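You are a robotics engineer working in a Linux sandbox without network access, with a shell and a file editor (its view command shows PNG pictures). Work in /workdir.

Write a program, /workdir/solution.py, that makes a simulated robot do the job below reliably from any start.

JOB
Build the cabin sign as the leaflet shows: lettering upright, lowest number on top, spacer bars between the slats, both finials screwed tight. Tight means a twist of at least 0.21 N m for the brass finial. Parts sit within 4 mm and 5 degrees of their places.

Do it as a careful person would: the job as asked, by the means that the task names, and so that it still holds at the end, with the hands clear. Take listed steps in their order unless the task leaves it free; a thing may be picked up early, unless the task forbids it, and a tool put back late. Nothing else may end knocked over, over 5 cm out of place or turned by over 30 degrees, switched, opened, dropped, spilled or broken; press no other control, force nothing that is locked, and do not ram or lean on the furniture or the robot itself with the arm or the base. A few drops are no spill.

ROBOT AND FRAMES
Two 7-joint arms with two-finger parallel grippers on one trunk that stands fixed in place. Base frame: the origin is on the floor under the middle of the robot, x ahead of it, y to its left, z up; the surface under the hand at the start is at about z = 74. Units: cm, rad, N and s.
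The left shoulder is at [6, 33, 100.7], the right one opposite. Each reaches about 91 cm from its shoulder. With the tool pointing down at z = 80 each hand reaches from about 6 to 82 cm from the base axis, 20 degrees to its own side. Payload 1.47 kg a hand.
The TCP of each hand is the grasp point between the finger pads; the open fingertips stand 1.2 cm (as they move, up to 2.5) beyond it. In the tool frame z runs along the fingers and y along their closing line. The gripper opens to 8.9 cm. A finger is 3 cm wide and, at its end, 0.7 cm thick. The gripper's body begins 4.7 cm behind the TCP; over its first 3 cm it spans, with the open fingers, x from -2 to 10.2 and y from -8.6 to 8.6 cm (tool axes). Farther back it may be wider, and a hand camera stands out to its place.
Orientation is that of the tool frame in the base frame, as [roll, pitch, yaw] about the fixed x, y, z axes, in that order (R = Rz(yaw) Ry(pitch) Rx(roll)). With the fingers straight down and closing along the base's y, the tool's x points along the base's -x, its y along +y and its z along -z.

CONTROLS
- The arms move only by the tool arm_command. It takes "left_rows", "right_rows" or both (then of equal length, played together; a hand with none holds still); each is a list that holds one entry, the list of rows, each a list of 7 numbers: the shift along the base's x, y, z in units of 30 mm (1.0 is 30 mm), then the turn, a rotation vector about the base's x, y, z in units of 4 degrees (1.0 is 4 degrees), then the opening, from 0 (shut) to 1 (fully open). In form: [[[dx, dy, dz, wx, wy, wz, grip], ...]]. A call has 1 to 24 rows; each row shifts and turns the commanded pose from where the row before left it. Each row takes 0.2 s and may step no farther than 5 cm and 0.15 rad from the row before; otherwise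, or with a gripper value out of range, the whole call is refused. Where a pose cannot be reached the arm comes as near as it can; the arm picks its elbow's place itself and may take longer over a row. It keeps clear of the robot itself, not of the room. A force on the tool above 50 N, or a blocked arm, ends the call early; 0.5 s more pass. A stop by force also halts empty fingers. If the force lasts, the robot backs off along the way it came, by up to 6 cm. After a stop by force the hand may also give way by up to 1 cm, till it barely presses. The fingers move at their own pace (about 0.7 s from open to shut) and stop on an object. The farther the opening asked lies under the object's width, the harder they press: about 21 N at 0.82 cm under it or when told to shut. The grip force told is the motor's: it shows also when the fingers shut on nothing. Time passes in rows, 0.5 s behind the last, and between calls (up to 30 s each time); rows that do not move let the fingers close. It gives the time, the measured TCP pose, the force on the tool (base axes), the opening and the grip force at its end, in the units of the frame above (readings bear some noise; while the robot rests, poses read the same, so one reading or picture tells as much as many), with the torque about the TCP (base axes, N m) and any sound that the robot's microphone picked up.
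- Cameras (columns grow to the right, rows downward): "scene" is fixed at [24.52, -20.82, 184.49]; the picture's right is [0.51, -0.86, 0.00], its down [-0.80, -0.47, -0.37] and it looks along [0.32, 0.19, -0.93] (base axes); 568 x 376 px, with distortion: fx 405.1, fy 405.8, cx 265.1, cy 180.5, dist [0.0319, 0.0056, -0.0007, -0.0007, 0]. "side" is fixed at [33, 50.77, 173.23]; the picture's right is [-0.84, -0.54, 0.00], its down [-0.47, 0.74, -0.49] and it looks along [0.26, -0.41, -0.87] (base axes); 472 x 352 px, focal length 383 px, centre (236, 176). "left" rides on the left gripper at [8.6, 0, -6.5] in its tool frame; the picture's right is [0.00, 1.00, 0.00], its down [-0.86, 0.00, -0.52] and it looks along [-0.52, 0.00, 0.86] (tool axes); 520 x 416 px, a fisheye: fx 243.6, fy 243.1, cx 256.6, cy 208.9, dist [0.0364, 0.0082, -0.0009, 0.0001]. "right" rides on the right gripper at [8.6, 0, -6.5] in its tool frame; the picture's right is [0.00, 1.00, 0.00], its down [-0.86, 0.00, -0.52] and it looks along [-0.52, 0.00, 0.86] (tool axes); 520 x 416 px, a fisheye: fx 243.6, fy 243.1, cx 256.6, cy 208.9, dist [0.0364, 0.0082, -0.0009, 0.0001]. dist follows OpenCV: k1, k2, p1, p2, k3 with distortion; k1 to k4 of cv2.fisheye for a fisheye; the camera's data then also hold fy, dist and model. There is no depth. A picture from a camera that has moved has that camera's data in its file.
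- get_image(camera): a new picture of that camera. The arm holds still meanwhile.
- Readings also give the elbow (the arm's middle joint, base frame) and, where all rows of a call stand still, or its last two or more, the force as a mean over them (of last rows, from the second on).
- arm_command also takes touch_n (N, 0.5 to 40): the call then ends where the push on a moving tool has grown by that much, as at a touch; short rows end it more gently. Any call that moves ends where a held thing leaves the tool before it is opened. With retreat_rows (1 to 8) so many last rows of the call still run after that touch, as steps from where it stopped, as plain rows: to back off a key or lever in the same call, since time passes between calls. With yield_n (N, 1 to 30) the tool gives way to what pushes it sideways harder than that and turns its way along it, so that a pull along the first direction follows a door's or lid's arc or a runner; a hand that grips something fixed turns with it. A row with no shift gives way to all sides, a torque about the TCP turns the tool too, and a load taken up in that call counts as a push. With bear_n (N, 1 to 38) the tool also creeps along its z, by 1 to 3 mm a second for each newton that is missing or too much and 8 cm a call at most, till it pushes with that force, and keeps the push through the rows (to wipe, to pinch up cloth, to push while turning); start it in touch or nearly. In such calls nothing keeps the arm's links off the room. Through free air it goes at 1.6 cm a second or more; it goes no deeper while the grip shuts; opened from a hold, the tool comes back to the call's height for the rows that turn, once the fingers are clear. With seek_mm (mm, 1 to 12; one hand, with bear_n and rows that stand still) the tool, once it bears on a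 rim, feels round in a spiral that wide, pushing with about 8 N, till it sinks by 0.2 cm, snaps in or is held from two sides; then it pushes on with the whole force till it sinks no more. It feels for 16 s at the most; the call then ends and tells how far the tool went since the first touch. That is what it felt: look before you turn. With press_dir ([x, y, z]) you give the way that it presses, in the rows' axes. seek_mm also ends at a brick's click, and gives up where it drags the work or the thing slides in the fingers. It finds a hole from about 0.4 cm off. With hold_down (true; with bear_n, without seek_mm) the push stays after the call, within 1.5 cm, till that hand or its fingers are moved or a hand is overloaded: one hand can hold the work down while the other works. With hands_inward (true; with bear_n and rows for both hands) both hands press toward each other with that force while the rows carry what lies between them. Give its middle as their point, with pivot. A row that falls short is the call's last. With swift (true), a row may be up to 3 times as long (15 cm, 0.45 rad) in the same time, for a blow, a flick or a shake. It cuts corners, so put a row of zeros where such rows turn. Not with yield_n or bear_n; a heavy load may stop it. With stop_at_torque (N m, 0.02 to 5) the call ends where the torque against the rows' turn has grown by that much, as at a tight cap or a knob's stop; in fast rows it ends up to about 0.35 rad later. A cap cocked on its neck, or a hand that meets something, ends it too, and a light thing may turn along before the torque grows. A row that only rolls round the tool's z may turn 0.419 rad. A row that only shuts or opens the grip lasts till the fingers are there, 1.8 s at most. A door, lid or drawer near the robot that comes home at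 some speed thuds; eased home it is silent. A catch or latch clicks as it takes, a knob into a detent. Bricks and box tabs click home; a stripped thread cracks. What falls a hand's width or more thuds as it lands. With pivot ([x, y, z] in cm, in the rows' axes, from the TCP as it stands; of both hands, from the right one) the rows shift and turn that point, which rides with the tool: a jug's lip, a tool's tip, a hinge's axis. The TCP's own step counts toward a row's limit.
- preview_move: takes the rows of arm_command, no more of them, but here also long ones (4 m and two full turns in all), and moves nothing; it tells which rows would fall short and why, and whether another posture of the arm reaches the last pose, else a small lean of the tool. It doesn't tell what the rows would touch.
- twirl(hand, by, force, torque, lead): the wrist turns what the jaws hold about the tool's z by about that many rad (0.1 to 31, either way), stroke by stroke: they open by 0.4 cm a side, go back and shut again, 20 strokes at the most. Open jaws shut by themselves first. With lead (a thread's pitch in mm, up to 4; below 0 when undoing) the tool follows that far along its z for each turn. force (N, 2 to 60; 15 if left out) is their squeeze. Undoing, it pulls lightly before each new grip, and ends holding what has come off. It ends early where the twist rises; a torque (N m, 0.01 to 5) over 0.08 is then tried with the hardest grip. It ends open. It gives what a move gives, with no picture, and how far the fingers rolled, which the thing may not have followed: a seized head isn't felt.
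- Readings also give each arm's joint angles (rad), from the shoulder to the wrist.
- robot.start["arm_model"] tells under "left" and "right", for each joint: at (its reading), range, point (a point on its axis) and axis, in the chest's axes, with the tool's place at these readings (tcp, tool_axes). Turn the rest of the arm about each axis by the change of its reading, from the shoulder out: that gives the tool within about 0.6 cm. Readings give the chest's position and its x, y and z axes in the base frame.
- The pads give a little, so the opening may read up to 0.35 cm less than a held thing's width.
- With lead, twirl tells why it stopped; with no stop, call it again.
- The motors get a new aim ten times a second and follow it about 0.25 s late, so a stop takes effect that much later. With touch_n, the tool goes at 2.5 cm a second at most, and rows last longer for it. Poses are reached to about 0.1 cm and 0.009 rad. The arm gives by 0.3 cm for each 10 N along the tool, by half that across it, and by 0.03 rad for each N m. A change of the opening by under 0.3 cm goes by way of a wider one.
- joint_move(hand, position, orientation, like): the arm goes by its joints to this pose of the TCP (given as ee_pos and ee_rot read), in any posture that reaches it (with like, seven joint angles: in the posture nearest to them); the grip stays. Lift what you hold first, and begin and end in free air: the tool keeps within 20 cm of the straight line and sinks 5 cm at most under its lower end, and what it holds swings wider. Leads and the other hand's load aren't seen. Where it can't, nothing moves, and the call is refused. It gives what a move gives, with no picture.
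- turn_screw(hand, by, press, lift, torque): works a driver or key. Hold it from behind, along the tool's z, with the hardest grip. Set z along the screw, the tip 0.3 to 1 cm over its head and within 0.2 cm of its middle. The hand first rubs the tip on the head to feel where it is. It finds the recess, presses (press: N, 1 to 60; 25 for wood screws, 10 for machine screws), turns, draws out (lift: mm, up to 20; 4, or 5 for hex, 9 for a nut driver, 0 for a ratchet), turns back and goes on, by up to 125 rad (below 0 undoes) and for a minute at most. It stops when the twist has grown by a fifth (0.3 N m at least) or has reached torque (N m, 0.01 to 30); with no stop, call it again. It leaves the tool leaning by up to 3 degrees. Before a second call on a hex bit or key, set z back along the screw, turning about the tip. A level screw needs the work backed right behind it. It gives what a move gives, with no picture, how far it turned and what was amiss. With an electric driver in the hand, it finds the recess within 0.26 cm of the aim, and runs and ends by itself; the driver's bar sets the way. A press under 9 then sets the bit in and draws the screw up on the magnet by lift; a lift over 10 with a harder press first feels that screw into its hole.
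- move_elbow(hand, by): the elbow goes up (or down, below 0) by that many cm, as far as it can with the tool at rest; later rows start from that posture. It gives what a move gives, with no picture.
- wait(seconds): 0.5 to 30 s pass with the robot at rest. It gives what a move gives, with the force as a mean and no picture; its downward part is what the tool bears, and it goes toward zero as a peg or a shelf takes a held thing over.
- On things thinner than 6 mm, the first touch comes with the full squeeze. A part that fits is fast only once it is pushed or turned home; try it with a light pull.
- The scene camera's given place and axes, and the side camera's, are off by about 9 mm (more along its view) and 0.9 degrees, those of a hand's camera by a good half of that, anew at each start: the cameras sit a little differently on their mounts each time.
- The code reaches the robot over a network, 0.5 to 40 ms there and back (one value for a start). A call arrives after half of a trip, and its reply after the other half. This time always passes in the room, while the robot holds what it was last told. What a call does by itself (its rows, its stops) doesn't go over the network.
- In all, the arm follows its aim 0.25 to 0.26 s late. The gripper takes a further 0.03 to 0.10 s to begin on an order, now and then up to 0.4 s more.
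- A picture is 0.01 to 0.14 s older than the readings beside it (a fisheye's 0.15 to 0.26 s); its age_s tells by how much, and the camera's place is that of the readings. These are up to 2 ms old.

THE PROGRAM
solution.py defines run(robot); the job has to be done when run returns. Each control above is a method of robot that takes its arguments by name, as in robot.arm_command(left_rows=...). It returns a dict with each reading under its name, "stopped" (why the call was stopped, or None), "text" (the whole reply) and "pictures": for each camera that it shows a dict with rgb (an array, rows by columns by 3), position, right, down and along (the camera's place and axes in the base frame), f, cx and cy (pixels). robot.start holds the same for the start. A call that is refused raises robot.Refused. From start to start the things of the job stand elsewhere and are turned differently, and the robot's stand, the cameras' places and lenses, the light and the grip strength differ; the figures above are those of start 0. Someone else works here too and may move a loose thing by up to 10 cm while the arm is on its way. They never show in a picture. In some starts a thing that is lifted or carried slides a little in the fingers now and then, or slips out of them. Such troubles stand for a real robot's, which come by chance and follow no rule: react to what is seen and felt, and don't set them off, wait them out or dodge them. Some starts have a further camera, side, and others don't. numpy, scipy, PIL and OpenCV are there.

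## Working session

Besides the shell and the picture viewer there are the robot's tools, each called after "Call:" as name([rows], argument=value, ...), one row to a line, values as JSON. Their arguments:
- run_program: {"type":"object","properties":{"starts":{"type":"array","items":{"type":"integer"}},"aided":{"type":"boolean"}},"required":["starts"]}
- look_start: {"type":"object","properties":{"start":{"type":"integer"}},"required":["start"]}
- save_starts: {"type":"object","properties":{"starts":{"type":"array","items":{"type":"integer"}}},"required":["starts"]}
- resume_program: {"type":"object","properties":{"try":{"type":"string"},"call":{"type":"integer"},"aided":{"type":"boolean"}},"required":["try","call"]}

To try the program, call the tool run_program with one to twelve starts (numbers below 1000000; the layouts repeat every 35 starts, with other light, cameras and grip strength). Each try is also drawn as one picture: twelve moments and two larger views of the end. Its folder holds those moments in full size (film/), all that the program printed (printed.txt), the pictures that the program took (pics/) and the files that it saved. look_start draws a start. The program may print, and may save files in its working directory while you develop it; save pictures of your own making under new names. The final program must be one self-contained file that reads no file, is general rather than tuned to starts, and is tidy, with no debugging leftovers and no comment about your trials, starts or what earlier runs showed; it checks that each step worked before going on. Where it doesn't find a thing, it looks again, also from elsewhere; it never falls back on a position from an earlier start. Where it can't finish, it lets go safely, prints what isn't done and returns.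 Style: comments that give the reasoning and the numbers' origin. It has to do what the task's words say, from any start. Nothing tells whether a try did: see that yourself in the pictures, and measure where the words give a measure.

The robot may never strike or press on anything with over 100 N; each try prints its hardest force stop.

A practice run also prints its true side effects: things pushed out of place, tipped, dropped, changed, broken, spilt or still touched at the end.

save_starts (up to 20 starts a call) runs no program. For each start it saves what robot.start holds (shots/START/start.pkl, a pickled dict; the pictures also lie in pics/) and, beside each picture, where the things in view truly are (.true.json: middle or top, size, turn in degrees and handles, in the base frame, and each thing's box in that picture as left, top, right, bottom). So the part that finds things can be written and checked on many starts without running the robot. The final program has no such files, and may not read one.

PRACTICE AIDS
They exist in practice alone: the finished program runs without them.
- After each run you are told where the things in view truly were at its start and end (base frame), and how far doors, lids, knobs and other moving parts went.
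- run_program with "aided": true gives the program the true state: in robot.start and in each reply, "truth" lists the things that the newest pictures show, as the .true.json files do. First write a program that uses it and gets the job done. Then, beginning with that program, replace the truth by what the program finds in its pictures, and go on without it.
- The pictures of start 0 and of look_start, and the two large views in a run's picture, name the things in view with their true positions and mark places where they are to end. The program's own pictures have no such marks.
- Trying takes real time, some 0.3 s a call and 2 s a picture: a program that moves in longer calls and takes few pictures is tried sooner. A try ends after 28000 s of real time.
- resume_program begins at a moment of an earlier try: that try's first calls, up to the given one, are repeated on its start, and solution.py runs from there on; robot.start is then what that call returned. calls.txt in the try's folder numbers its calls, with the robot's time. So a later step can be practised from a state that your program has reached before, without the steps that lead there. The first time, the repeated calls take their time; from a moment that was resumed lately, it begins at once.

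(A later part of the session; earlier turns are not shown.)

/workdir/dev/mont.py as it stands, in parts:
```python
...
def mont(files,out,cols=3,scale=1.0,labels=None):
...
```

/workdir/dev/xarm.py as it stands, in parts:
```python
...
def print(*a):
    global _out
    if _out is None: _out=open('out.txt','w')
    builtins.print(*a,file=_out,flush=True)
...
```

Call:
run_program(starts=[0,1,2,7,9,13,16,19,25,26,30,34], aided=true)

```text
start 0: the program ran to its end; ended at 52 s after 36 calls; force stops 0; side effects: none; picture: runs/007_start0/film.png
truly, at the start (base frame, cm): sign plinth middle [66.9, 3.7, 75.8], turned -80.0 degrees; grooved post middle [78.9, -17.3, 85.3], turned 101.0 degrees; grooved post middle [74.5, -41.5, 75.7], turned -62.0 degrees; blue name slat middle [57.0, -29.4, 76.6], turned -180.0 degrees; spacer bar middle [58.5, 40.6, 76.2], turned -179.0 degrees; red name slat middle [56.9, -20.2, 76.6], turned -180.0 degrees; spacer bar middle [58.6, 37.0, 76.2], turned -179.0 degrees; black name slat middle [57.0, -34.0, 76.6], turned -180.0 degrees; spacer bar middle [58.6, 33.4, 76.2], turned -179.0 degrees; green name slat middle [57.0, -24.8, 76.6], turned -180.0 degrees; top rail middle [53.1, 14.3, 75.1], turned 85.0 degrees; brass finial middle [75.0, 39.9, 76.9], turned 91.0 degrees; brass finial middle [75.1, 33.7, 76.9], turned 91.0 degrees; slat board middle [60.5, -27.1, 75.5], turned -90.0 degrees; spacer board middle [62.1, 33.5, 74.8], turned -89.0 degrees
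truly, at the end (base frame, cm): sign plinth middle [66.9, 3.7, 75.8], turned -80.0 degrees; grooved post middle [78.9, -17.3, 85.3], turned 101.0 degrees; grooved post middle [74.5, -41.5, 75.7], turned -62.0 degrees; blue name slat middle [57.0, -29.4, 76.6], turned -180.0 degrees; spacer bar middle [58.5, 40.6, 76.2], turned -179.0 degrees; red name slat middle [56.9, -20.2, 76.6], turned -180.0 degrees; spacer bar middle [58.6, 37.0, 76.2], turned -179.0 degrees; black name slat middle [57.0, -34.0, 76.6], turned -180.0 degrees; spacer bar middle [58.6, 33.4, 76.2], turned -179.0 degrees; green name slat middle [57.0, -24.8, 76.6], turned -180.0 degrees; top rail middle [53.1, 14.3, 75.1], turned 85.0 degrees; brass finial middle [75.0, 39.9, 76.9], turned 91.0 degrees; brass finial middle [75.1, 33.7, 76.9], turned 91.0 degrees; green plaque middle [32.0, -70.0, 95.7], turned 180.0 degrees

start 1: the program ran to its end; ended at 49 s after 35 calls; force stops 0; side effects: none; picture: runs/007_start1/film.png
truly, at the start (base frame, cm): sign plinth middle [48.1, 5.2, 75.8], turned -25.0 degrees; grooved post middle [68.2, -12.9, 75.7], turned -70.0 degrees; grooved post middle [72.9, -36.8, 75.8], turned 26.0 degrees; blue name slat middle [47.3, -35.0, 76.6], turned -180.0 degrees; spacer bar middle [46.4, 35.0, 76.2], turned -179.0 degrees; red name slat middle [47.3, -25.8, 76.6], turned -180.0 degrees; spacer bar middle [46.3, 32.4, 76.2], turned -179.0 degrees; black name slat middle [57.9, -44.3, 75.8], turned -171.0 degrees; spacer bar middle [46.4, 28.8, 76.2], turned -179.0 degrees; green name slat middle [47.3, -30.4, 76.6], turned -180.0 degrees; top rail middle [50.0, 23.1, 76.2], turned -179.0 degrees; brass finial middle [62.8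, 35.4, 76.9], turned 91.0 degrees; brass finial middle [62.9, 29.2, 76.9], turned 91.0 degrees; slat board middle [50.8, -32.7, 75.5], turned -90.0 degrees; spacer board middle [49.9, 28.9, 74.8], turned -89.0 degrees
truly, at the end (base frame, cm): sign plinth middle [48.1, 5.2, 75.8], turned -25.0 degrees; grooved post middle [68.2, -12.9, 75.7], turned -70.0 degrees; grooved post middle [72.9, -36.8, 75.8], turned 26.0 degrees; blue name slat middle [47.3, -35.0, 76.6], turned -180.0 degrees; spacer bar middle [46.4, 35.0, 76.2], turned -179.0 degrees; red name slat middle [47.3, -25.8, 76.6], turned -180.0 degrees; spacer bar middle [46.3, 32.4, 76.2], turned -179.0 degrees; black name slat middle [57.9, -44.3, 75.8], turned -171.0 degrees; spacer bar middle [46.4, 28.8, 76.2], turned -179.0 degrees; green name slat middle [47.3, -30.4, 76.6], turned -180.0 degrees; top rail middle [50.0, 23.1, 76.2], turned -179.0 degrees; brass finial middle [62.8, 35.4, 76.9], turned 91.0 degrees; brass finial middle [62.9, 29.2, 76.9], turned 91.0 degrees; green plaque middle [22.1, -75.0, 95.7], turned -180.0 degrees

start 2: the program ran to its end; ended at 51 s after 36 calls; force stops 0; side effects: none; picture: runs/007_start2/film.png
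truly, at the start (base frame, cm): sign plinth middle [50.8, 5.5, 75.8], turned 33.0 degrees; grooved post middle [46.8, -43.1, 75.7], turned 95.0 degrees; grooved post middle [70.6, -4.2, 75.7], turned 61.0 degrees; blue name slat middle [46.6, -28.4, 76.6], turned 180.0 degrees; spacer bar middle [47.6, 40.8, 76.2], turned -177.0 degrees; red name slat middle [46.6, -19.2, 76.6], turned 180.0 degrees; spacer bar middle [47.8, 37.2, 76.2], turned -177.0 degrees; black name slat middle [46.6, -33.0, 76.6], turned 180.0 degrees; spacer bar middle [48.0, 33.6, 76.2], turned -177.0 degrees; green name slat middle [46.6, -23.8, 76.6], turned 180.0 degrees; top rail middle [51.8, 28.0, 76.2], turned -177.0 degrees; brass finial middle [65.3, 42.0, 76.9], turned -143.0 degrees; brass finial middle [65.7, 33.9, 76.9], turned 26.0 degrees; spacer board middle [51.5, 33.8, 74.8], turned -87.0 degrees; slat board middle [50.1, -26.1, 75.5], turned -90.0 degrees
truly, at the end (base frame, cm): sign plinth middle [50.8, 5.5, 75.8], turned 33.0 degrees; grooved post middle [46.8, -43.1, 75.7], turned 95.0 degrees; grooved post middle [70.6, -4.2, 75.7], turned 61.0 degrees; blue name slat middle [46.6, -28.4, 76.6], turned 180.0 degrees; spacer bar middle [47.6, 40.8, 76.2], turned -177.0 degrees; red name slat middle [46.6, -19.2, 76.6], turned 180.0 degrees; spacer bar middle [47.8, 37.2, 76.2], turned -177.0 degrees; black name slat middle [46.6, -33.0, 76.6], turned 180.0 degrees; spacer bar middle [48.0, 33.6, 76.2], turned -177.0 degrees; green name slat middle [46.6, -23.8, 76.6], turned 180.0 degrees; top rail middle [51.8, 28.0, 76.2], turned -177.0 degrees; brass finial middle [65.3, 42.0, 76.9], turned -143.0 degrees; brass finial middle [65.7, 33.9, 76.9], turned 26.0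 degrees; green plaque middle [22.0, -70.0, 95.7], turned 180.0 degrees

start 7: the program ran to its end; ended at 51 s after 36 calls; force stops 0; side effects: none; picture: runs/007_start7/film.png
truly, at the start (base frame, cm): sign plinth middle [60.2, 1.1, 75.8], turned -83.0 degrees; grooved post middle [82.6, -9.6, 75.7], turned -1.0 degrees; grooved post middle [70.8, -41.8, 76.1], turned -67.0 degrees; blue name slat middle [57.3, -30.0, 76.6], turned -180.0 degrees; spacer bar middle [57.9, 40.2, 76.2], turned -178.0 degrees; red name slat middle [57.3, -20.8, 76.6], turned -180.0 degrees; spacer bar middle [58.0, 36.6, 76.2], turned -178.0 degrees; black name slat middle [57.3, -34.6, 76.6], turned -180.0 degrees; spacer bar middle [58.1, 33.0, 76.2], turned -178.0 degrees; green name slat middle [57.3, -25.4, 76.6], turned -180.0 degrees; top rail middle [76.4, 2.1, 74.6], turned 86.0 degrees; brass finial middle [74.4, 39.7, 76.9], turned 92.0 degrees; brass finial middle [75.1, 34.8, 76.9], turned -50.0 degrees; spacer board middle [61.6, 33.1, 74.8], turned -88.0 degrees; slat board middle [60.8, -27.7, 75.5], turned -90.0 degrees
truly, at the end (base frame, cm): sign plinth middle [60.2, 1.1, 75.8], turned -83.0 degrees; grooved post middle [82.6, -9.6, 75.7], turned -1.0 degrees; grooved post middle [70.8, -41.8, 76.1], turned -67.0 degrees; blue name slat middle [57.3, -30.0, 76.6], turned -180.0 degrees; spacer bar middle [57.9, 40.2, 76.2], turned -178.0 degrees; red name slat middle [57.3, -20.8, 76.6], turned -180.0 degrees; spacer bar middle [58.0, 36.6, 76.2], turned -178.0 degrees; black name slat middle [57.3, -34.6, 76.6], turned -180.0 degrees; spacer bar middle [58.1, 33.0, 76.2], turned -178.0 degrees; green name slat middle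 [57.3, -25.4, 76.6], turned -180.0 degrees; top rail middle [76.4, 2.1, 74.6], turned 86.0 degrees; brass finial middle [74.4, 39.7, 76.9], turned 92.0 degrees; brass finial middle [75.1, 34.8, 76.9], turned -50.0 degrees; green plaque middle [32.1, -70.0, 95.7], turned -180.0 degrees; lacquer spray can middle [-2.0, -67.0, 103.8], turned -180.0 degrees

start 9: the program ran to its end; ended at 51 s after 36 calls; force stops 0; side effects: none; picture: runs/007_start9/film.png
truly, at the start (base frame, cm): sign plinth middle [58.3, -0.8, 75.8], turned -91.0 degrees; grooved post middle [83.0, -0.7, 75.7], turned 134.0 degrees; grooved post middle [82.9, -10.6, 75.7], turned -149.0 degrees; blue name slat middle [52.3, -35.0, 76.6], turned 180.0 degrees; spacer bar middle [52.9, 36.0, 76.2], turned 178.0 degrees; red name slat middle [52.3, -25.8, 76.6], turned 180.0 degrees; spacer bar middle [52.8, 32.4, 76.2], turned 178.0 degrees; black name slat middle [54.7, -44.9, 75.8], turned 178.0 degrees; spacer bar middle [52.6, 28.8, 76.2], turned 178.0 degrees; green name slat middle [52.3, -30.4, 76.6], turned 180.0 degrees; top rail middle [55.9, 22.9, 76.2], turned 178.0 degrees; brass finial middle [71.2, 35.8, 76.9], turned -165.0 degrees; brass finial middle [69.1, 28.1, 76.9], turned 88.0 degrees; spacer board middle [56.1, 28.7, 74.8], turned -92.0 degrees; slat board middle [55.8, -32.7, 75.5], turned -90.0 degrees
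truly, at the end (base frame, cm): sign plinth middle [58.3, -0.8, 75.8], turned -91.0 degrees; grooved post middle [83.0, -0.7, 75.7], turned 134.0 degrees; grooved post middle [82.9, -10.6, 75.7], turned -149.0 degrees; blue name slat middle [52.3, -35.0, 76.6], turned 180.0 degrees; spacer bar middle [52.9, 36.0, 76.2], turned 178.0 degrees; red name slat middle [52.3, -25.8, 76.6], turned 180.0 degrees; spacer bar middle [52.8, 32.4, 76.2], turned 178.0 degrees; black name slat middle [54.7, -44.9, 75.8], turned 178.0 degrees; spacer bar middle [52.6, 28.8, 76.2], turned 178.0 degrees; green name slat middle [52.3, -30.4, 76.6], turned 180.0 degrees; top rail middle [55.9, 22.9, 76.2], turned 178.0 degrees; brass finial middle [71.2, 35.8, 76.9], turned -165.0 degrees; brass finial middle [69.1, 28.1, 76.9], turned 88.0 degrees; green plaque middle [27.0, -75.0, 95.7], turned 180.0 degrees

start 13: the program ran to its end; ended at 50 s after 36 calls; force stops 0; side effects: none; picture: runs/007_start13/film.png
truly, at the start (base frame, cm): sign plinth middle [69.4, 7.4, 75.8], turned 5.0 degrees; grooved post middle [61.4, -10.2, 76.1], turned 99.0 degrees; grooved post middle [75.8, -22.4, 76.1], turned -170.0 degrees; blue name slat middle [52.3, -25.0, 76.6], turned -180.0 degrees; spacer bar middle [52.4, 46.5, 76.2], turned -179.0 degrees; red name slat middle [52.3, -15.8, 76.6], turned -180.0 degrees; spacer bar middle [52.5, 42.9, 76.2], turned -179.0 degrees; black name slat middle [57.0, -35.3, 74.6], turned 3.0 degrees; spacer bar middle [52.5, 39.3, 76.2], turned -179.0 degrees; green name slat middle [52.3, -20.4, 76.6], turned -180.0 degrees; top rail middle [56.1, 33.5, 76.2], turned -179.0 degrees; brass finial middle [68.9, 45.6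, 76.9], turned 91.0 degrees; brass finial middle [68.2, 39.3, 76.9], turned 16.0 degrees; spacer board middle [56.0, 39.3, 74.8], turned -89.0 degrees; slat board middle [55.8, -22.7, 75.5], turned -90.0 degrees; cabin sign leaflet middle [85.5, 40.6, 87.3], turned -87.0 degrees
truly, at the end (base frame, cm): sign plinth middle [69.4, 7.4, 75.8], turned 5.0 degrees; grooved post middle [61.4, -10.2, 76.1], turned 99.0 degrees; grooved post middle [75.8, -22.4, 76.1], turned -170.0 degrees; blue name slat middle [52.3, -25.0, 76.6], turned -180.0 degrees; spacer bar middle [52.4, 46.5, 76.2], turned -179.0 degrees; red name slat middle [52.3, -15.8, 76.6], turned -180.0 degrees; spacer bar middle [52.5, 42.9, 76.2], turned -179.0 degrees; black name slat middle [57.0, -35.3, 74.6], turned 3.0 degrees; spacer bar middle [52.5, 39.3, 76.2], turned -179.0 degrees; green name slat middle [52.3, -20.4, 76.6], turned -180.0 degrees; top rail middle [56.1, 33.5, 76.2], turned -179.0 degrees; brass finial middle [68.9, 45.6, 76.9], turned 91.0 degrees; brass finial middle [68.2, 39.3, 76.9], turned 16.0 degrees; green plaque middle [27.0, -65.0, 95.7], turned 180.0 degrees

start 16: the program ran to its end; ended at 50 s after 35 calls; force stops 0; side effects: none; picture: runs/007_start16/film.png
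truly, at the start (base frame, cm): sign plinth middle [64.6, 5.5, 75.8], turned 179.0 degrees; grooved post middle [52.6, -40.6, 75.7], turned -126.0 degrees; grooved post middle [53.0, -43.2, 79.1], turned -126.0 degrees; blue name slat middle [52.3, -25.0, 76.6], turned -180.0 degrees; spacer bar middle [52.3, 45.5, 76.2], turned -180.0 degrees; red name slat middle [52.3, -15.8, 76.6], turned -180.0 degrees; spacer bar middle [52.3, 41.9, 76.2], turned -180.0 degrees; black name slat middle [52.3, -29.6, 76.6], turned -180.0 degrees; spacer bar middle [52.3, 38.3, 76.2], turned -180.0 degrees; green name slat middle [52.3, -20.4, 76.6], turned -180.0 degrees; top rail middle [51.9, 22.8, 75.1], turned -22.0 degrees; brass finial middle [68.8, 44.5, 76.9], turned 90.0 degrees; brass finial middle [67.5, 38.7, 76.9], turned 101.0 degrees; slat board middle [55.8, -22.7, 75.5], turned -90.0 degrees; spacer board middle [55.8, 38.3, 74.8], turned -90.0 degrees
truly, at the end (base frame, cm): sign plinth middle [64.6, 5.5, 75.8], turned 179.0 degrees; grooved post middle [52.6, -40.6, 75.7], turned -126.0 degrees; grooved post middle [53.0, -43.2, 79.1], turned -126.0 degrees; blue name slat middle [52.3, -25.0, 76.6], turned -180.0 degrees; spacer bar middle [52.3, 45.5, 76.2], turned -180.0 degrees; red name slat middle [52.3, -15.8, 76.6], turned -180.0 degrees; spacer bar middle [52.3, 41.9, 76.2], turned -180.0 degrees; black name slat middle [52.3, -29.6, 76.6], turned -180.0 degrees; spacer bar middle [52.3, 38.3, 76.2], turned -180.0 degrees; green name slat middle [52.3, -20.4, 76.6], turned -180.0 degrees; top rail middle [51.9, 22.8, 75.1], turned -22.0 degrees; brass finial middle [68.8, 44.5, 76.9], turned 90.0 degrees; brass finial middle [67.5, 38.7,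 76.9], turned 101.0 degrees; green plaque middle [27.0, -65.0, 95.7], turned 180.0 degrees

start 19: the program ran to its end; ended at 51 s after 35 calls; force stops 0; side effects: none; picture: runs/007_start19/film.png
truly, at the start (base frame, cm): sign plinth middle [53.2, -7.8, 75.8], turned 54.0 degrees; grooved post middle [66.9, -52.4, 75.7], turned -111.0 degrees; grooved post middle [68.2, -22.5, 75.7], turned 68.0 degrees; blue name slat middle [52.3, -40.0, 76.6], turned -180.0 degrees; spacer bar middle [51.5, 30.9, 76.2], turned 173.0 degrees; red name slat middle [52.3, -30.8, 76.6], turned -180.0 degrees; spacer bar middle [51.1, 27.3, 76.2], turned 173.0 degrees; black name slat middle [48.8, -49.4, 76.4], turned -150.0 degrees; spacer bar middle [50.7, 23.7, 76.2], turned 173.0 degrees; green name slat middle [52.3, -35.4, 76.6], turned -180.0 degrees; top rail middle [53.5, 17.5, 76.2], turned 173.0 degrees; brass finial middle [67.8, 28.0, 76.9], turned 83.0 degrees; brass finial middle [68.4, 22.7, 76.9], turned -8.0 degrees; spacer board middle [54.2, 23.3, 74.8], turned -97.0 degrees; slat board middle [55.8, -37.7, 75.5], turned -90.0 degrees
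truly, at the end (base frame, cm): sign plinth middle [53.2, -7.8, 75.8], turned 54.0 degrees; grooved post middle [66.9, -52.4, 75.7], turned -111.0 degrees; grooved post middle [68.2, -22.5, 75.7], turned 68.0 degrees; blue name slat middle [52.3, -40.0, 76.6], turned -180.0 degrees; spacer bar middle [51.5, 30.9, 76.2], turned 173.0 degrees; red name slat middle [52.3, -30.8, 76.6], turned -180.0 degrees; spacer bar middle [51.1, 27.3, 76.2], turned 173.0 degrees; black name slat middle [48.8, -49.4, 76.4], turned -150.0 degrees; spacer bar middle [50.7, 23.7, 76.2], turned 173.0 degrees; green name slat middle [52.3, -35.4, 76.6], turned -180.0 degrees; top rail middle [53.5, 17.5, 76.2], turned 173.0 degrees; brass finial middle [67.8, 28.0, 76.9], turned 83.0 degrees; brass finial middle [68.4, 22.7, 76.9], turned -8.0 degrees; green plaque middle [27.1, -80.0, 95.7], turned -180.0 degrees

start 25: the program ran to its end; ended at 50 s after 35 calls; force stops 0; side effects: none; picture: runs/007_start25/film.png
truly, at the start (base frame, cm): sign plinth middle [50.8, -8.4, 75.8], turned -146.0 degrees; grooved post middle [36.5, -55.7, 75.7], turned -38.0 degrees; grooved post middle [46.9, -48.5, 85.3], turned 110.0 degrees; blue name slat middle [46.2, -39.1, 76.6], turned 175.0 degrees; spacer bar middle [47.6, 29.5, 76.2], turned -179.0 degrees; red name slat middle [47.0, -29.9, 76.6], turned 175.0 degrees; spacer bar middle [47.7, 25.9, 76.2], turned -179.0 degrees; black name slat middle [45.8, -43.6, 76.6], turned 175.0 degrees; spacer bar middle [47.7, 22.3, 76.2], turned -179.0 degrees; green name slat middle [46.6, -34.5, 76.6], turned 175.0 degrees; top rail middle [53.0, 13.3, 76.1], turned 8.0 degrees; brass finial middle [66.0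, 28.2, 76.9], turned -156.0 degrees; brass finial middle [64.2, 22.6, 76.9], turned 91.0 degrees; slat board middle [49.9, -37.1, 75.5], turned -95.0 degrees; spacer board middle [51.2, 22.4, 74.8], turned -89.0 degrees
truly, at the end (base frame, cm): sign plinth middle [50.8, -8.4, 75.8], turned -146.0 degrees; grooved post middle [36.5, -55.7, 75.7], turned -38.0 degrees; grooved post middle [46.9, -48.5, 85.3], turned 110.0 degrees; blue name slat middle [46.2, -39.1, 76.6], turned 175.0 degrees; spacer bar middle [47.6, 29.5, 76.2], turned -179.0 degrees; red name slat middle [47.0, -29.9, 76.6], turned 175.0 degrees; spacer bar middle [47.7, 25.9, 76.2], turned -179.0 degrees; black name slat middle [45.8, -43.6, 76.6], turned 175.0 degrees; spacer bar middle [47.7, 22.3, 76.2], turned -179.0 degrees; green name slat middle [46.6, -34.5, 76.6], turned 175.0 degrees; top rail middle [53.0, 13.3, 76.1], turned 8.0 degrees; brass finial middle [66.0, 28.2, 76.9], turned -156.0 degrees; brass finial middle [64.2, 22.6, 76.9], turned 91.0 degrees; green plaque middle [22.1, -80.0, 95.7], turned -180.0 degrees

start 26: the program ran to its end; ended at 52 s after 38 calls; force stops 0; side effects: none; picture: runs/007_start26/film.png
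truly, at the start (base frame, cm): sign plinth middle [58.1, 13.9, 75.8], turned -16.0 degrees; grooved post middle [55.7, -4.0, 75.7], turned 71.0 degrees; grooved post middle [82.8, -8.0, 75.7], turned -119.0 degrees; blue name slat middle [57.3, -25.0, 76.6], turned -180.0 degrees; spacer bar middle [55.9, 45.6, 76.2], turned -175.0 degrees; red name slat middle [57.3, -15.8, 76.6], turned -180.0 degrees; spacer bar middle [56.2, 42.0, 76.2], turned -175.0 degrees; black name slat middle [51.4, -34.4, 76.4], turned -147.0 degrees; spacer bar middle [56.5, 38.4, 76.2], turned -175.0 degrees; green name slat middle [57.3, -20.4, 76.6], turned -180.0 degrees; top rail middle [60.5, 32.9, 76.2], turned -175.0 degrees; brass finial middle [73.3, 47.4, 76.9], turned 178.0 degrees; brass finial middle [73.0, 39.8, 76.9], turned 95.0 degrees; spacer board middle [60.0, 38.7, 74.8], turned -85.0 degrees; slat board middle [60.8, -22.7, 75.5], turned -90.0 degrees; cabin sign leaflet middle [89.6, 38.5, 87.3], turned -88.0 degrees
truly, at the end (base frame, cm): sign plinth middle [58.1, 13.9, 75.8], turned -16.0 degrees; grooved post middle [55.7, -4.0, 75.7], turned 71.0 degrees; grooved post middle [82.8, -8.0, 75.7], turned -119.0 degrees; blue name slat middle [57.3, -25.0, 76.6], turned -180.0 degrees; spacer bar middle [55.9, 45.6, 76.2], turned -175.0 degrees; red name slat middle [57.3, -15.8, 76.6], turned -180.0 degrees; spacer bar middle [56.2, 42.0, 76.2], turned -175.0 degrees; black name slat middle [51.4, -34.4, 76.4], turned -147.0 degrees; spacer bar middle [56.5, 38.4, 76.2], turned -175.0 degrees; green name slat middle [57.3, -20.4, 76.6], turned -180.0 degrees; top rail middle [60.5, 32.9, 76.2], turned -175.0 degrees; brass finial middle [73.3, 47.4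, 76.9], turned 178.0 degrees; brass finial middle [73.0, 39.8, 76.9], turned 95.0 degrees; green plaque middle [32.1, -65.0, 95.7], turned -180.0 degrees; lacquer spray can middle [-2.0, -62.0, 103.8], turned -180.0 degrees

start 30: the program ran to its end; ended at 50 s after 36 calls; force stops 0; side effects: none; picture: runs/007_start30/film.png
truly, at the start (base frame, cm): sign plinth middle [55.0, 8.8, 75.8], turned 63.0 degrees; grooved post middle [72.3, -33.8, 85.3], turned 8.0 degrees; grooved post middle [79.0, -31.9, 76.1], turned 169.0 degrees; blue name slat middle [57.3, -25.0, 76.6], turned -180.0 degrees; spacer bar middle [57.6, 46.1, 76.2], turned -178.0 degrees; red name slat middle [57.3, -15.8, 76.6], turned -180.0 degrees; spacer bar middle [57.8, 42.5, 76.2], turned -178.0 degrees; black name slat middle [52.8, -35.9, 74.6], turned 169.0 degrees; spacer bar middle [57.9, 38.9, 76.2], turned -178.0 degrees; green name slat middle [57.3, -20.4, 76.6], turned -180.0 degrees; top rail middle [61.6, 33.2, 76.2], turned -178.0 degrees; brass finial middle [74.2, 45.7, 76.9], turned 92.0 degrees; brass finial middle [74.4, 39.5, 76.9], turned 92.0 degrees; slat board middle [60.8, -22.7, 75.5], turned -90.0 degrees; spacer board middle [61.4, 39.0, 74.8], turned -88.0 degrees
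truly, at the end (base frame, cm): sign plinth middle [55.0, 8.8, 75.8], turned 63.0 degrees; grooved post middle [72.3, -33.8, 85.3], turned 8.0 degrees; grooved post middle [79.0, -31.9, 76.1], turned 169.0 degrees; blue name slat middle [57.3, -25.0, 76.6], turned -180.0 degrees; spacer bar middle [57.6, 46.1, 76.2], turned -178.0 degrees; red name slat middle [57.3, -15.8, 76.6], turned -180.0 degrees; spacer bar middle [57.8, 42.5, 76.2], turned -178.0 degrees; black name slat middle [52.8, -35.9, 74.6], turned 169.0 degrees; spacer bar middle [57.9, 38.9, 76.2], turned -178.0 degrees; green name slat middle [57.3, -20.4, 76.6], turned -180.0 degrees; top rail middle [61.6, 33.2, 76.2], turned -178.0 degrees; brass finial middle [74.2, 45.7, 76.9], turned 92.0 degrees; brass finial middle [74.4, 39.5, 76.9], turned 92.0 degrees; green plaque middle [32.1, -65.0, 95.7], turned -180.0 degrees; lacquer spray can middle [-2.0, -62.0, 103.8], turned -180.0 degrees

start 34: the program ran to its end; ended at 50 s after 35 calls; force stops 0; side effects: none; picture: runs/007_start34/film.png
truly, at the start (base frame, cm): sign plinth middle [45.5, 6.7, 75.8], turned 79.0 degrees; grooved post middle [76.4, -4.3, 85.3], turned 157.0 degrees; grooved post middle [73.3, 4.8, 75.7], turned -114.0 degrees; blue name slat middle [52.3, -25.0, 76.6], turned -180.0 degrees; spacer bar middle [52.5, 47.3, 76.2], turned 178.0 degrees; red name slat middle [52.3, -15.8, 76.6], turned -180.0 degrees; spacer bar middle [52.3, 43.8, 76.2], turned 178.0 degrees; black name slat middle [58.5, -35.7, 75.0], turned 170.0 degrees; spacer bar middle [52.2, 40.2, 76.2], turned 178.0 degrees; green name slat middle [52.3, -20.4, 76.6], turned -180.0 degrees; top rail middle [55.4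, 34.2, 76.2], turned 178.0 degrees; brass finial middle [68.9, 45.7, 76.9], turned 88.0 degrees; brass finial middle [68.6, 39.5, 76.9], turned 88.0 degrees; spacer board middle [55.7, 40.0, 74.8], turned -92.0 degrees; slat board middle [55.8, -22.7, 75.5], turned -90.0 degrees; cabin sign leaflet middle [85.5, 39.3, 87.3], turned -86.0 degrees
truly, at the end (base frame, cm): sign plinth middle [45.5, 6.7, 75.8], turned 79.0 degrees; grooved post middle [76.4, -4.3, 85.3], turned 157.0 degrees; grooved post middle [73.3, 4.8, 75.7], turned -114.0 degrees; blue name slat middle [52.3, -25.0, 76.6], turned -180.0 degrees; spacer bar middle [52.5, 47.3, 76.2], turned 178.0 degrees; red name slat middle [52.3, -15.8, 76.6], turned -180.0 degrees; spacer bar middle [52.3, 43.8, 76.2], turned 178.0 degrees; black name slat middle [58.5, -35.7, 75.0], turned 170.0 degrees; spacer bar middle [52.2, 40.2, 76.2], turned 178.0 degrees; green name slat middle [52.3, -20.4, 76.6], turned -180.0 degrees; top rail middle [55.4, 34.2, 76.2], turned 178.0 degrees; brass finial middle [68.9, 45.7, 76.9], turned 88.0 degrees; brass finial middle [68.6, 39.5, 76.9], turned 88.0 degrees; green plaque middle [27.1, -65.0, 95.7], turned -180.0 degrees
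```

```bash
cd /workdir; ls runs; cat runs/*/out.txt | tail -20
```

```text
003_start3
004_start6
005_start6
006_start6
007_start0
007_start1
007_start13
007_start16
007_start19
007_start2
007_start25
007_start26
007_start30
007_start34
007_start7
007_start9
STOP stopped in row 7 (left hand): the force on the tool changed by as much as was asked; the commanded pose now lies on the row's line, as far along as the tool got [64.44 21.09 79.5 ] [-1.  -0.4  0.5]
corner [64.582 21.06  76.631]
SHORT (np.float64(0.5053712985343211), np.float64(0.008746650434589309)) [ 0.253  0.494 -0.113  2.234 -0.335 -0.199  0.316]
drag [64.202 21.13  76.721] [ 5.4 -2.1  1. ] [-0.02 -0.07  0.01]
drag [63.552 21.25  76.911] [ 5.1 -1.9  4.4] [-0.03 -0.11 -0.01]
drag [62.852 21.39  77.101] [ 6.  -1.5  5.7] [-0.05 -0.14  0.02]
drag [61.982 21.59  77.101] [ 5.1 -1.3  5.7] [-0.03 -0.11  0.02]
drag [61.112 21.75  77.061] [ 5.4 -2.4  4.4] [-0.06 -0.15  0.05]
[(array([60.5,  8.9, 75.8]), 84.0, 0)]
drag [61.272 22.37  76.881] [ 5.8 -4.   4.7] [-0.09 -0.09  0.03]
SHORT (np.float64(0.7077144975179993), np.float64(0.012879567280237965)) [ 0.209  0.426 -0.106  2.356 -0.37  -0.258  0.305]
drag [61.192 22.7   76.861] [ 1.6 -7.7  3.2] [-0.19 -0.04  0.04]
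drag [61.232 23.49  76.681] [ 0.4 -7.2  3.2] [-0.15  0.01  0.02]
[(array([60.5, 10.1, 75.8]), 85.0, 0)]
SHORT (np.float64(0.8570914487600668), np.float64(0.014073062823401952)) [-0.525 -0.061  0.682  2.271  0.161  0.328 -0.169]
jm stopped (left hand): the force on the tool passed its limit at 50 N (the readings are from after the stop); the commanded pose is now the measured one
NOIK [[-0.05   0.999  0.     1.121 -1.296 -1.79   1.061]] [ True]
NOIK [[ 0.082  0.862  0.     2.433  1.404 -1.863  0.156]] [ True]
jm stopped (right hand): the arm was blocked; the commanded pose is now the measured one
NOIK [[ 0.202  0.734  0.     1.87   1.441 -1.793 -0.553]] [ True]
```

```bash
cd /workdir && cat > dev/logs.py <<'E'
import pickle,glob
def folder(run,start=None):
    return glob.glob(f'/workdir/runs/{int(run):03d}_start{"*" if start is None else start}')[0]
def load(run,start=None):
    f=open(folder(run,start)+'/log.pkl','rb'); out=[]
    while True:
        try: out.append(pickle.load(f))
        except Exception: return out
def pics(run,start=None):
    out={};tag=None;last=None;n=0
    for name,kw,d,t in load(run,start):
        if name=='note': tag=kw['tag']
        elif name=='get_image':
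            out[tag or 'p%d'%n]=(kw['camera'],d['pictures'][kw['camera']],last); tag=None; n+=1
        elif 'left_ee_pos' in d: last=d
    return out
E
python3 -c "
import sys; sys.path.insert(0,'dev')
from logs import *; from mont import *
from PIL import Image
P=pics(7,25)
mont([Image.fromarray(p[1]['rgb']).resize((520,416)) for p in P.values()],'tmp/a.png',4,.9)
"
```

```text
(no output)
```

View /workdir/tmp/a.png

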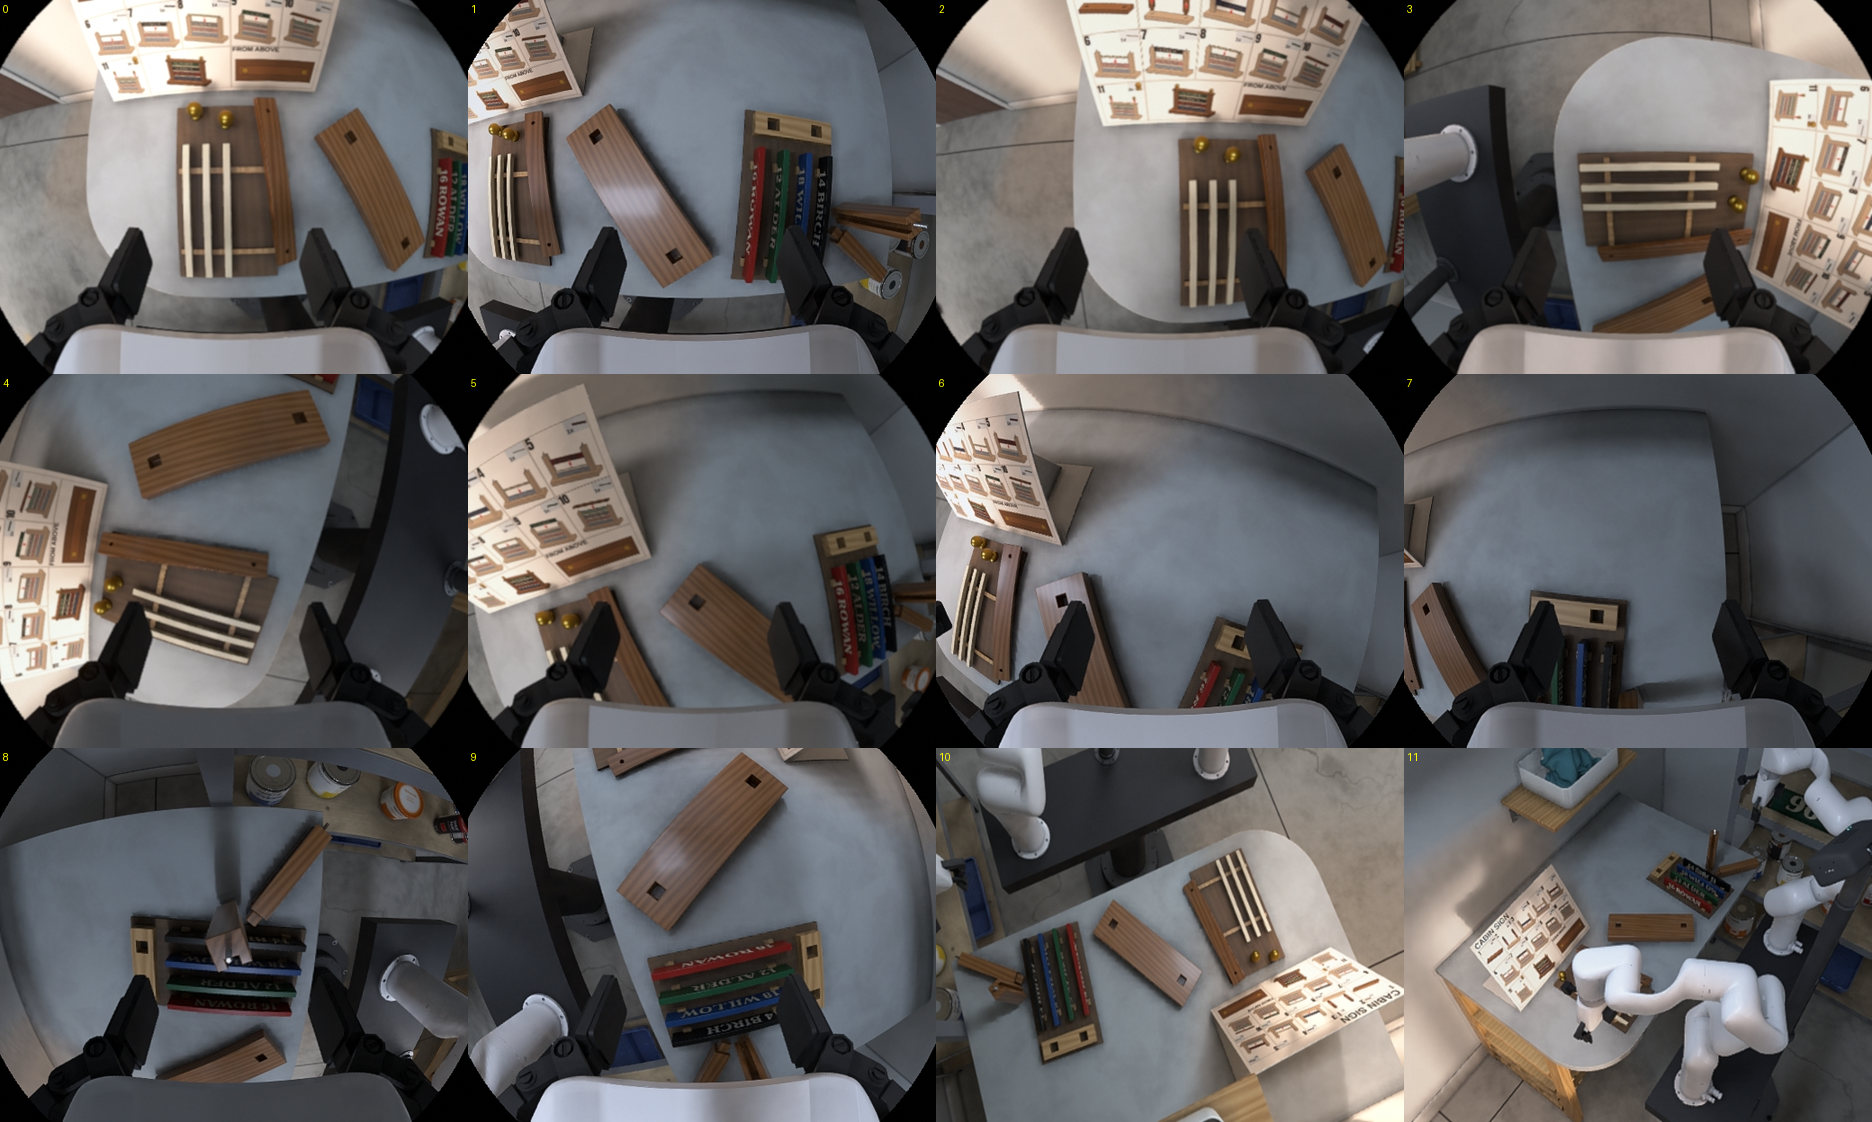

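```bash
cd /workdir && python3 -c "
import sys; sys.path.insert(0,'dev')
from logs import *; from mont import *
from PIL import Image
S=[0, 1, 2, 7, 9, 13, 16, 19, 25, 26, 30, 34]
mont([Image.fromarray([p[1]['rgb'] for p in pics(7,s).values() if p[0]=='scene'][0]).resize((568,376)) for s in S],'tmp/a.png',3,1.1,[str(s) for s in S])
"
```

```text
(no output)
```

View /workdir/tmp/a.png

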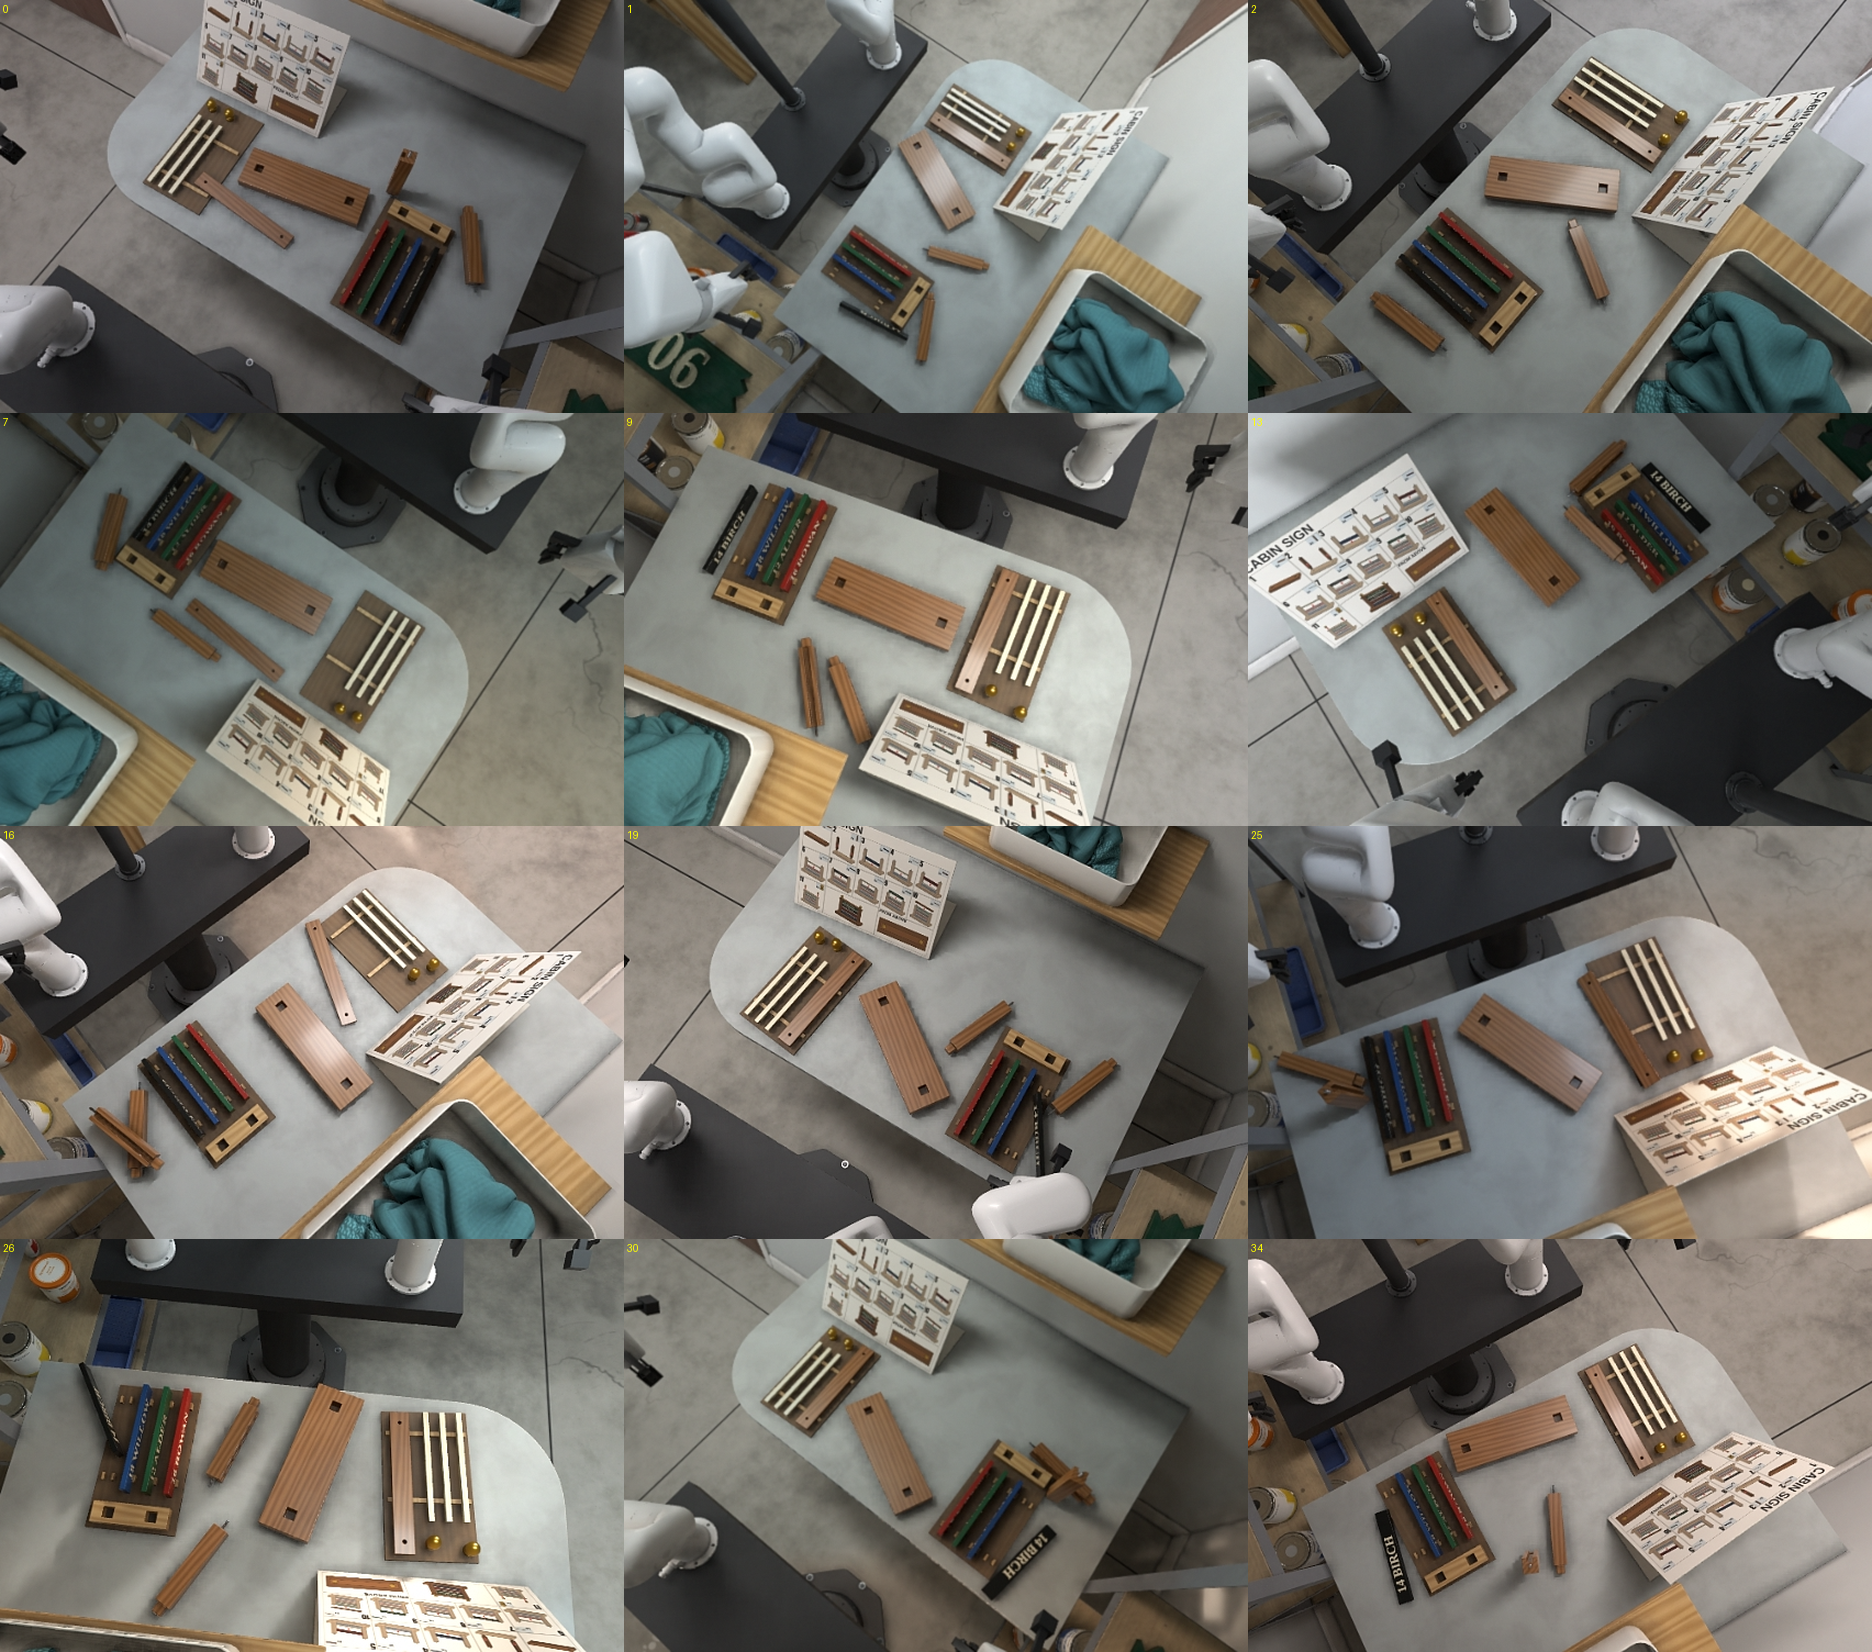

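```bash
cd /workdir && python3 -c "
import sys; sys.path.insert(0,'dev')
from logs import *; from mont import *
import numpy as np
L=load(7,25)
st=L[0][2]
print(st.keys())
for k,p in st['pictures'].items(): print(k,{a:b for a,b in p.items() if a!='rgb'},p['rgb'].shape)
for n,kw,d,t in L[1:8]: print(n,round(t,2),{k:v for k,v in d.items() if k not in('pictures','truth','text') and not k.startswith('right')})
print([t for t in st['truth'] if 'post' in t['name']])
from PIL import Image
P=list(pics(7,16).values())
mont([Image.fromarray(P[i][1]['rgb']) for i in(1,8)]+[Image.fromarray(list(pics(7,13).values())[i][1]['rgb']) for i in(1,9)],'tmp/a.png',2,1.8)
"
```

```text
dict_keys(['stopped', 'text', 'clock', 'left_ee_pos', 'left_ee_rot', 'left_contact_force', 'left_moment', 'left_finger_gap', 'left_grasp_force', 'left_joint angles', 'left_elbow', 'right_ee_pos', 'right_ee_rot', 'right_contact_force', 'right_moment', 'right_finger_gap', 'right_grasp_force', 'right_joint angles', 'right_elbow', 'chest position', 'chest axes', 'truth', 'pictures', 'arm_model'])
scene {'position': array([ 69.5 , -13.23, 194.63]), 'right': array([0.3545, 0.9351, 0.    ]), 'down': array([ 0.9132, -0.3462, -0.2148]), 'along': array([-0.2009,  0.0761, -0.9767]), 'f': 467.2, 'cx': 265.1, 'cy': 180.5, 'fy': 467.9, 'dist': array([ 0.0319,  0.0056, -0.0007, -0.0007,  0.    ]), 'model': 'radial', 'age_s': 0.034} (376, 568, 3)
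right {'position': array([ 30.46, -24.71, 112.9 ]), 'right': array([ 1.e-04,  1.e+00, -5.e-04]), 'down': array([8.555e-01, 1.000e-04, 5.178e-01]), 'along': array([ 5.178e-01, -5.000e-04, -8.555e-01]), 'f': 243.6, 'cx': 256.6, 'cy': 208.9, 'fy': 243.1, 'dist': array([ 0.0364,  0.0082, -0.0009,  0.0001]), 'model': 'fisheye', 'age_s': 0.193} (416, 520, 3)
left {'position': array([ 28.32,  12.84, 115.9 ]), 'right': array([ 3.e-04,  1.e+00, -0.e+00]), 'down': array([ 8.557e-01, -2.000e-04,  5.174e-01]), 'along': array([ 5.174e-01, -1.000e-04, -8.557e-01]), 'f': 243.6, 'cx': 256.6, 'cy': 208.9, 'fy': 243.1, 'dist': array([ 0.0364,  0.0082, -0.0009,  0.0001]), 'model': 'fisheye', 'age_s': 0.189} (416, 520, 3)
side {'position': array([-12.43,  88.18, 229.05]), 'right': array([-0.8209, -0.5711,  0.    ]), 'down': array([-0.4604,  0.6617, -0.5917]), 'along': array([ 0.3379, -0.4857, -0.8062]), 'f': 483.6, 'cx': 236.0, 'cy': 176.0, 'age_s': 0.041} (352, 472, 3)
joint_move 2.56 {'stopped': None, 'clock': 4.4, 'left_ee_pos': [47.96, 22.05, 104.0], 'left_ee_rot': [-3.138, -0.548, -0.004], 'left_contact_force': [-0.2, -0.1, 0.4], 'left_moment': [0.0, 0.01, 0.0], 'left_finger_gap': 8.87, 'left_grasp_force': 0.1, 'left_joint angles': [0.269, -0.515, 0.037, 2.515, -0.241, 0.628, 0.461], 'left_elbow': [-3.67, 35.71, 128.73], 'chest position': [0.0, -0.01, 100.7], 'chest axes': [[1.0, 0.0, 0.0], [0.0, 1.0, 0.0], [0.0, 0.0, 1.0]]}
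wait 0.7 {'stopped': None, 'clock': 5.5, 'left_ee_pos': [47.95, 22.05, 103.98], 'left_ee_rot': [-3.138, -0.546, -0.005], 'left_contact_force': [0.1, 0.2, 0.0], 'left_mean force': [0.23, 0.25, 0.14], 'left_moment': [-0.03, 0.02, -0.01], 'left_finger_gap': 8.87, 'left_grasp_force': 0.1, 'left_joint angles': [0.269, -0.513, 0.037, 2.515, -0.241, 0.628, 0.461], 'left_elbow': [-3.67, 35.71, 128.73], 'chest position': [0.0, -0.01, 100.7], 'chest axes': [[1.0, 0.0, 0.0], [0.0, 1.0, 0.0], [0.0, 0.0, 1.0]]}
get_image 1.59 {'stopped': None, 'taken': ''}
joint_move 2.57 {'stopped': None, 'clock': 10.1, 'left_ee_pos': [47.95, 22.06, 103.98], 'left_ee_rot': [-3.136, -0.546, -0.005], 'left_contact_force': [0.6, 0.4, 0.6], 'left_moment': [0.01, 0.0, -0.01], 'left_finger_gap': 8.87, 'left_grasp_force': 0.0, 'left_joint angles': [0.269, -0.513, 0.037, 2.515, -0.241, 0.628, 0.461], 'left_elbow': [-3.67, 35.71, 128.73], 'chest position': [0.0, -0.01, 100.7], 'chest axes': [[1.0, 0.0, 0.0], [0.0, 1.0, 0.0], [0.0, 0.0, 1.0]]}
wait 0.65 {'stopped': None, 'clock': 11.2, 'left_ee_pos': [47.95, 22.05, 103.98], 'left_ee_rot': [-3.136, -0.546, -0.005], 'left_contact_force': [-0.1, 0.3, -0.7], 'left_mean force': [-0.18, 0.0, 0.11], 'left_moment': [-0.03, -0.02, 0.03], 'left_finger_gap': 8.87, 'left_grasp_force': 0.1, 'left_joint angles': [0.269, -0.513, 0.037, 2.515, -0.241, 0.628, 0.461], 'left_elbow': [-3.67, 35.71, 128.73], 'chest position': [0.0, -0.01, 100.7], 'chest axes': [[1.0, 0.0, 0.0], [0.0, 1.0, 0.0], [0.0, 0.0, 1.0]]}
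get_image 1.28 {'stopped': None, 'taken': ''}
joint_move 0.9 {'stopped': None, 'clock': 12.7, 'left_ee_pos': [54.59, 34.67, 104.0], 'left_ee_rot': [-3.14, -0.541, -0.005], 'left_contact_force': [0.0, 0.5, 0.2], 'left_moment': [0.01, 0.01, -0.01], 'left_finger_gap': 8.87, 'left_grasp_force': 0.1, 'left_joint angles': [-0.031, -0.332, -0.009, 2.379, 0.035, 0.553, -0.07], 'left_elbow': [1.21, 32.71, 130.11], 'chest position': [0.0, -0.01, 100.7], 'chest axes': [[1.0, 0.0, 0.0], [0.0, 1.0, 0.0], [0.0, 0.0, 1.0]]}
[{'name': 'grooved post', 'centre': [36.5, -55.7, 75.7], 'size': [3.4, 3.4, 22.6], 'yaw': -38.0, 'tilt': 90, 'foot_top_z': [74.0, 77.4]}, {'name': 'grooved post', 'centre': [46.9, -48.5, 85.3], 'size': [3.4, 3.4, 22.6], 'yaw': 110.0, 'tilt': 0, 'foot_top_z': [74.0, 96.6]}]
```

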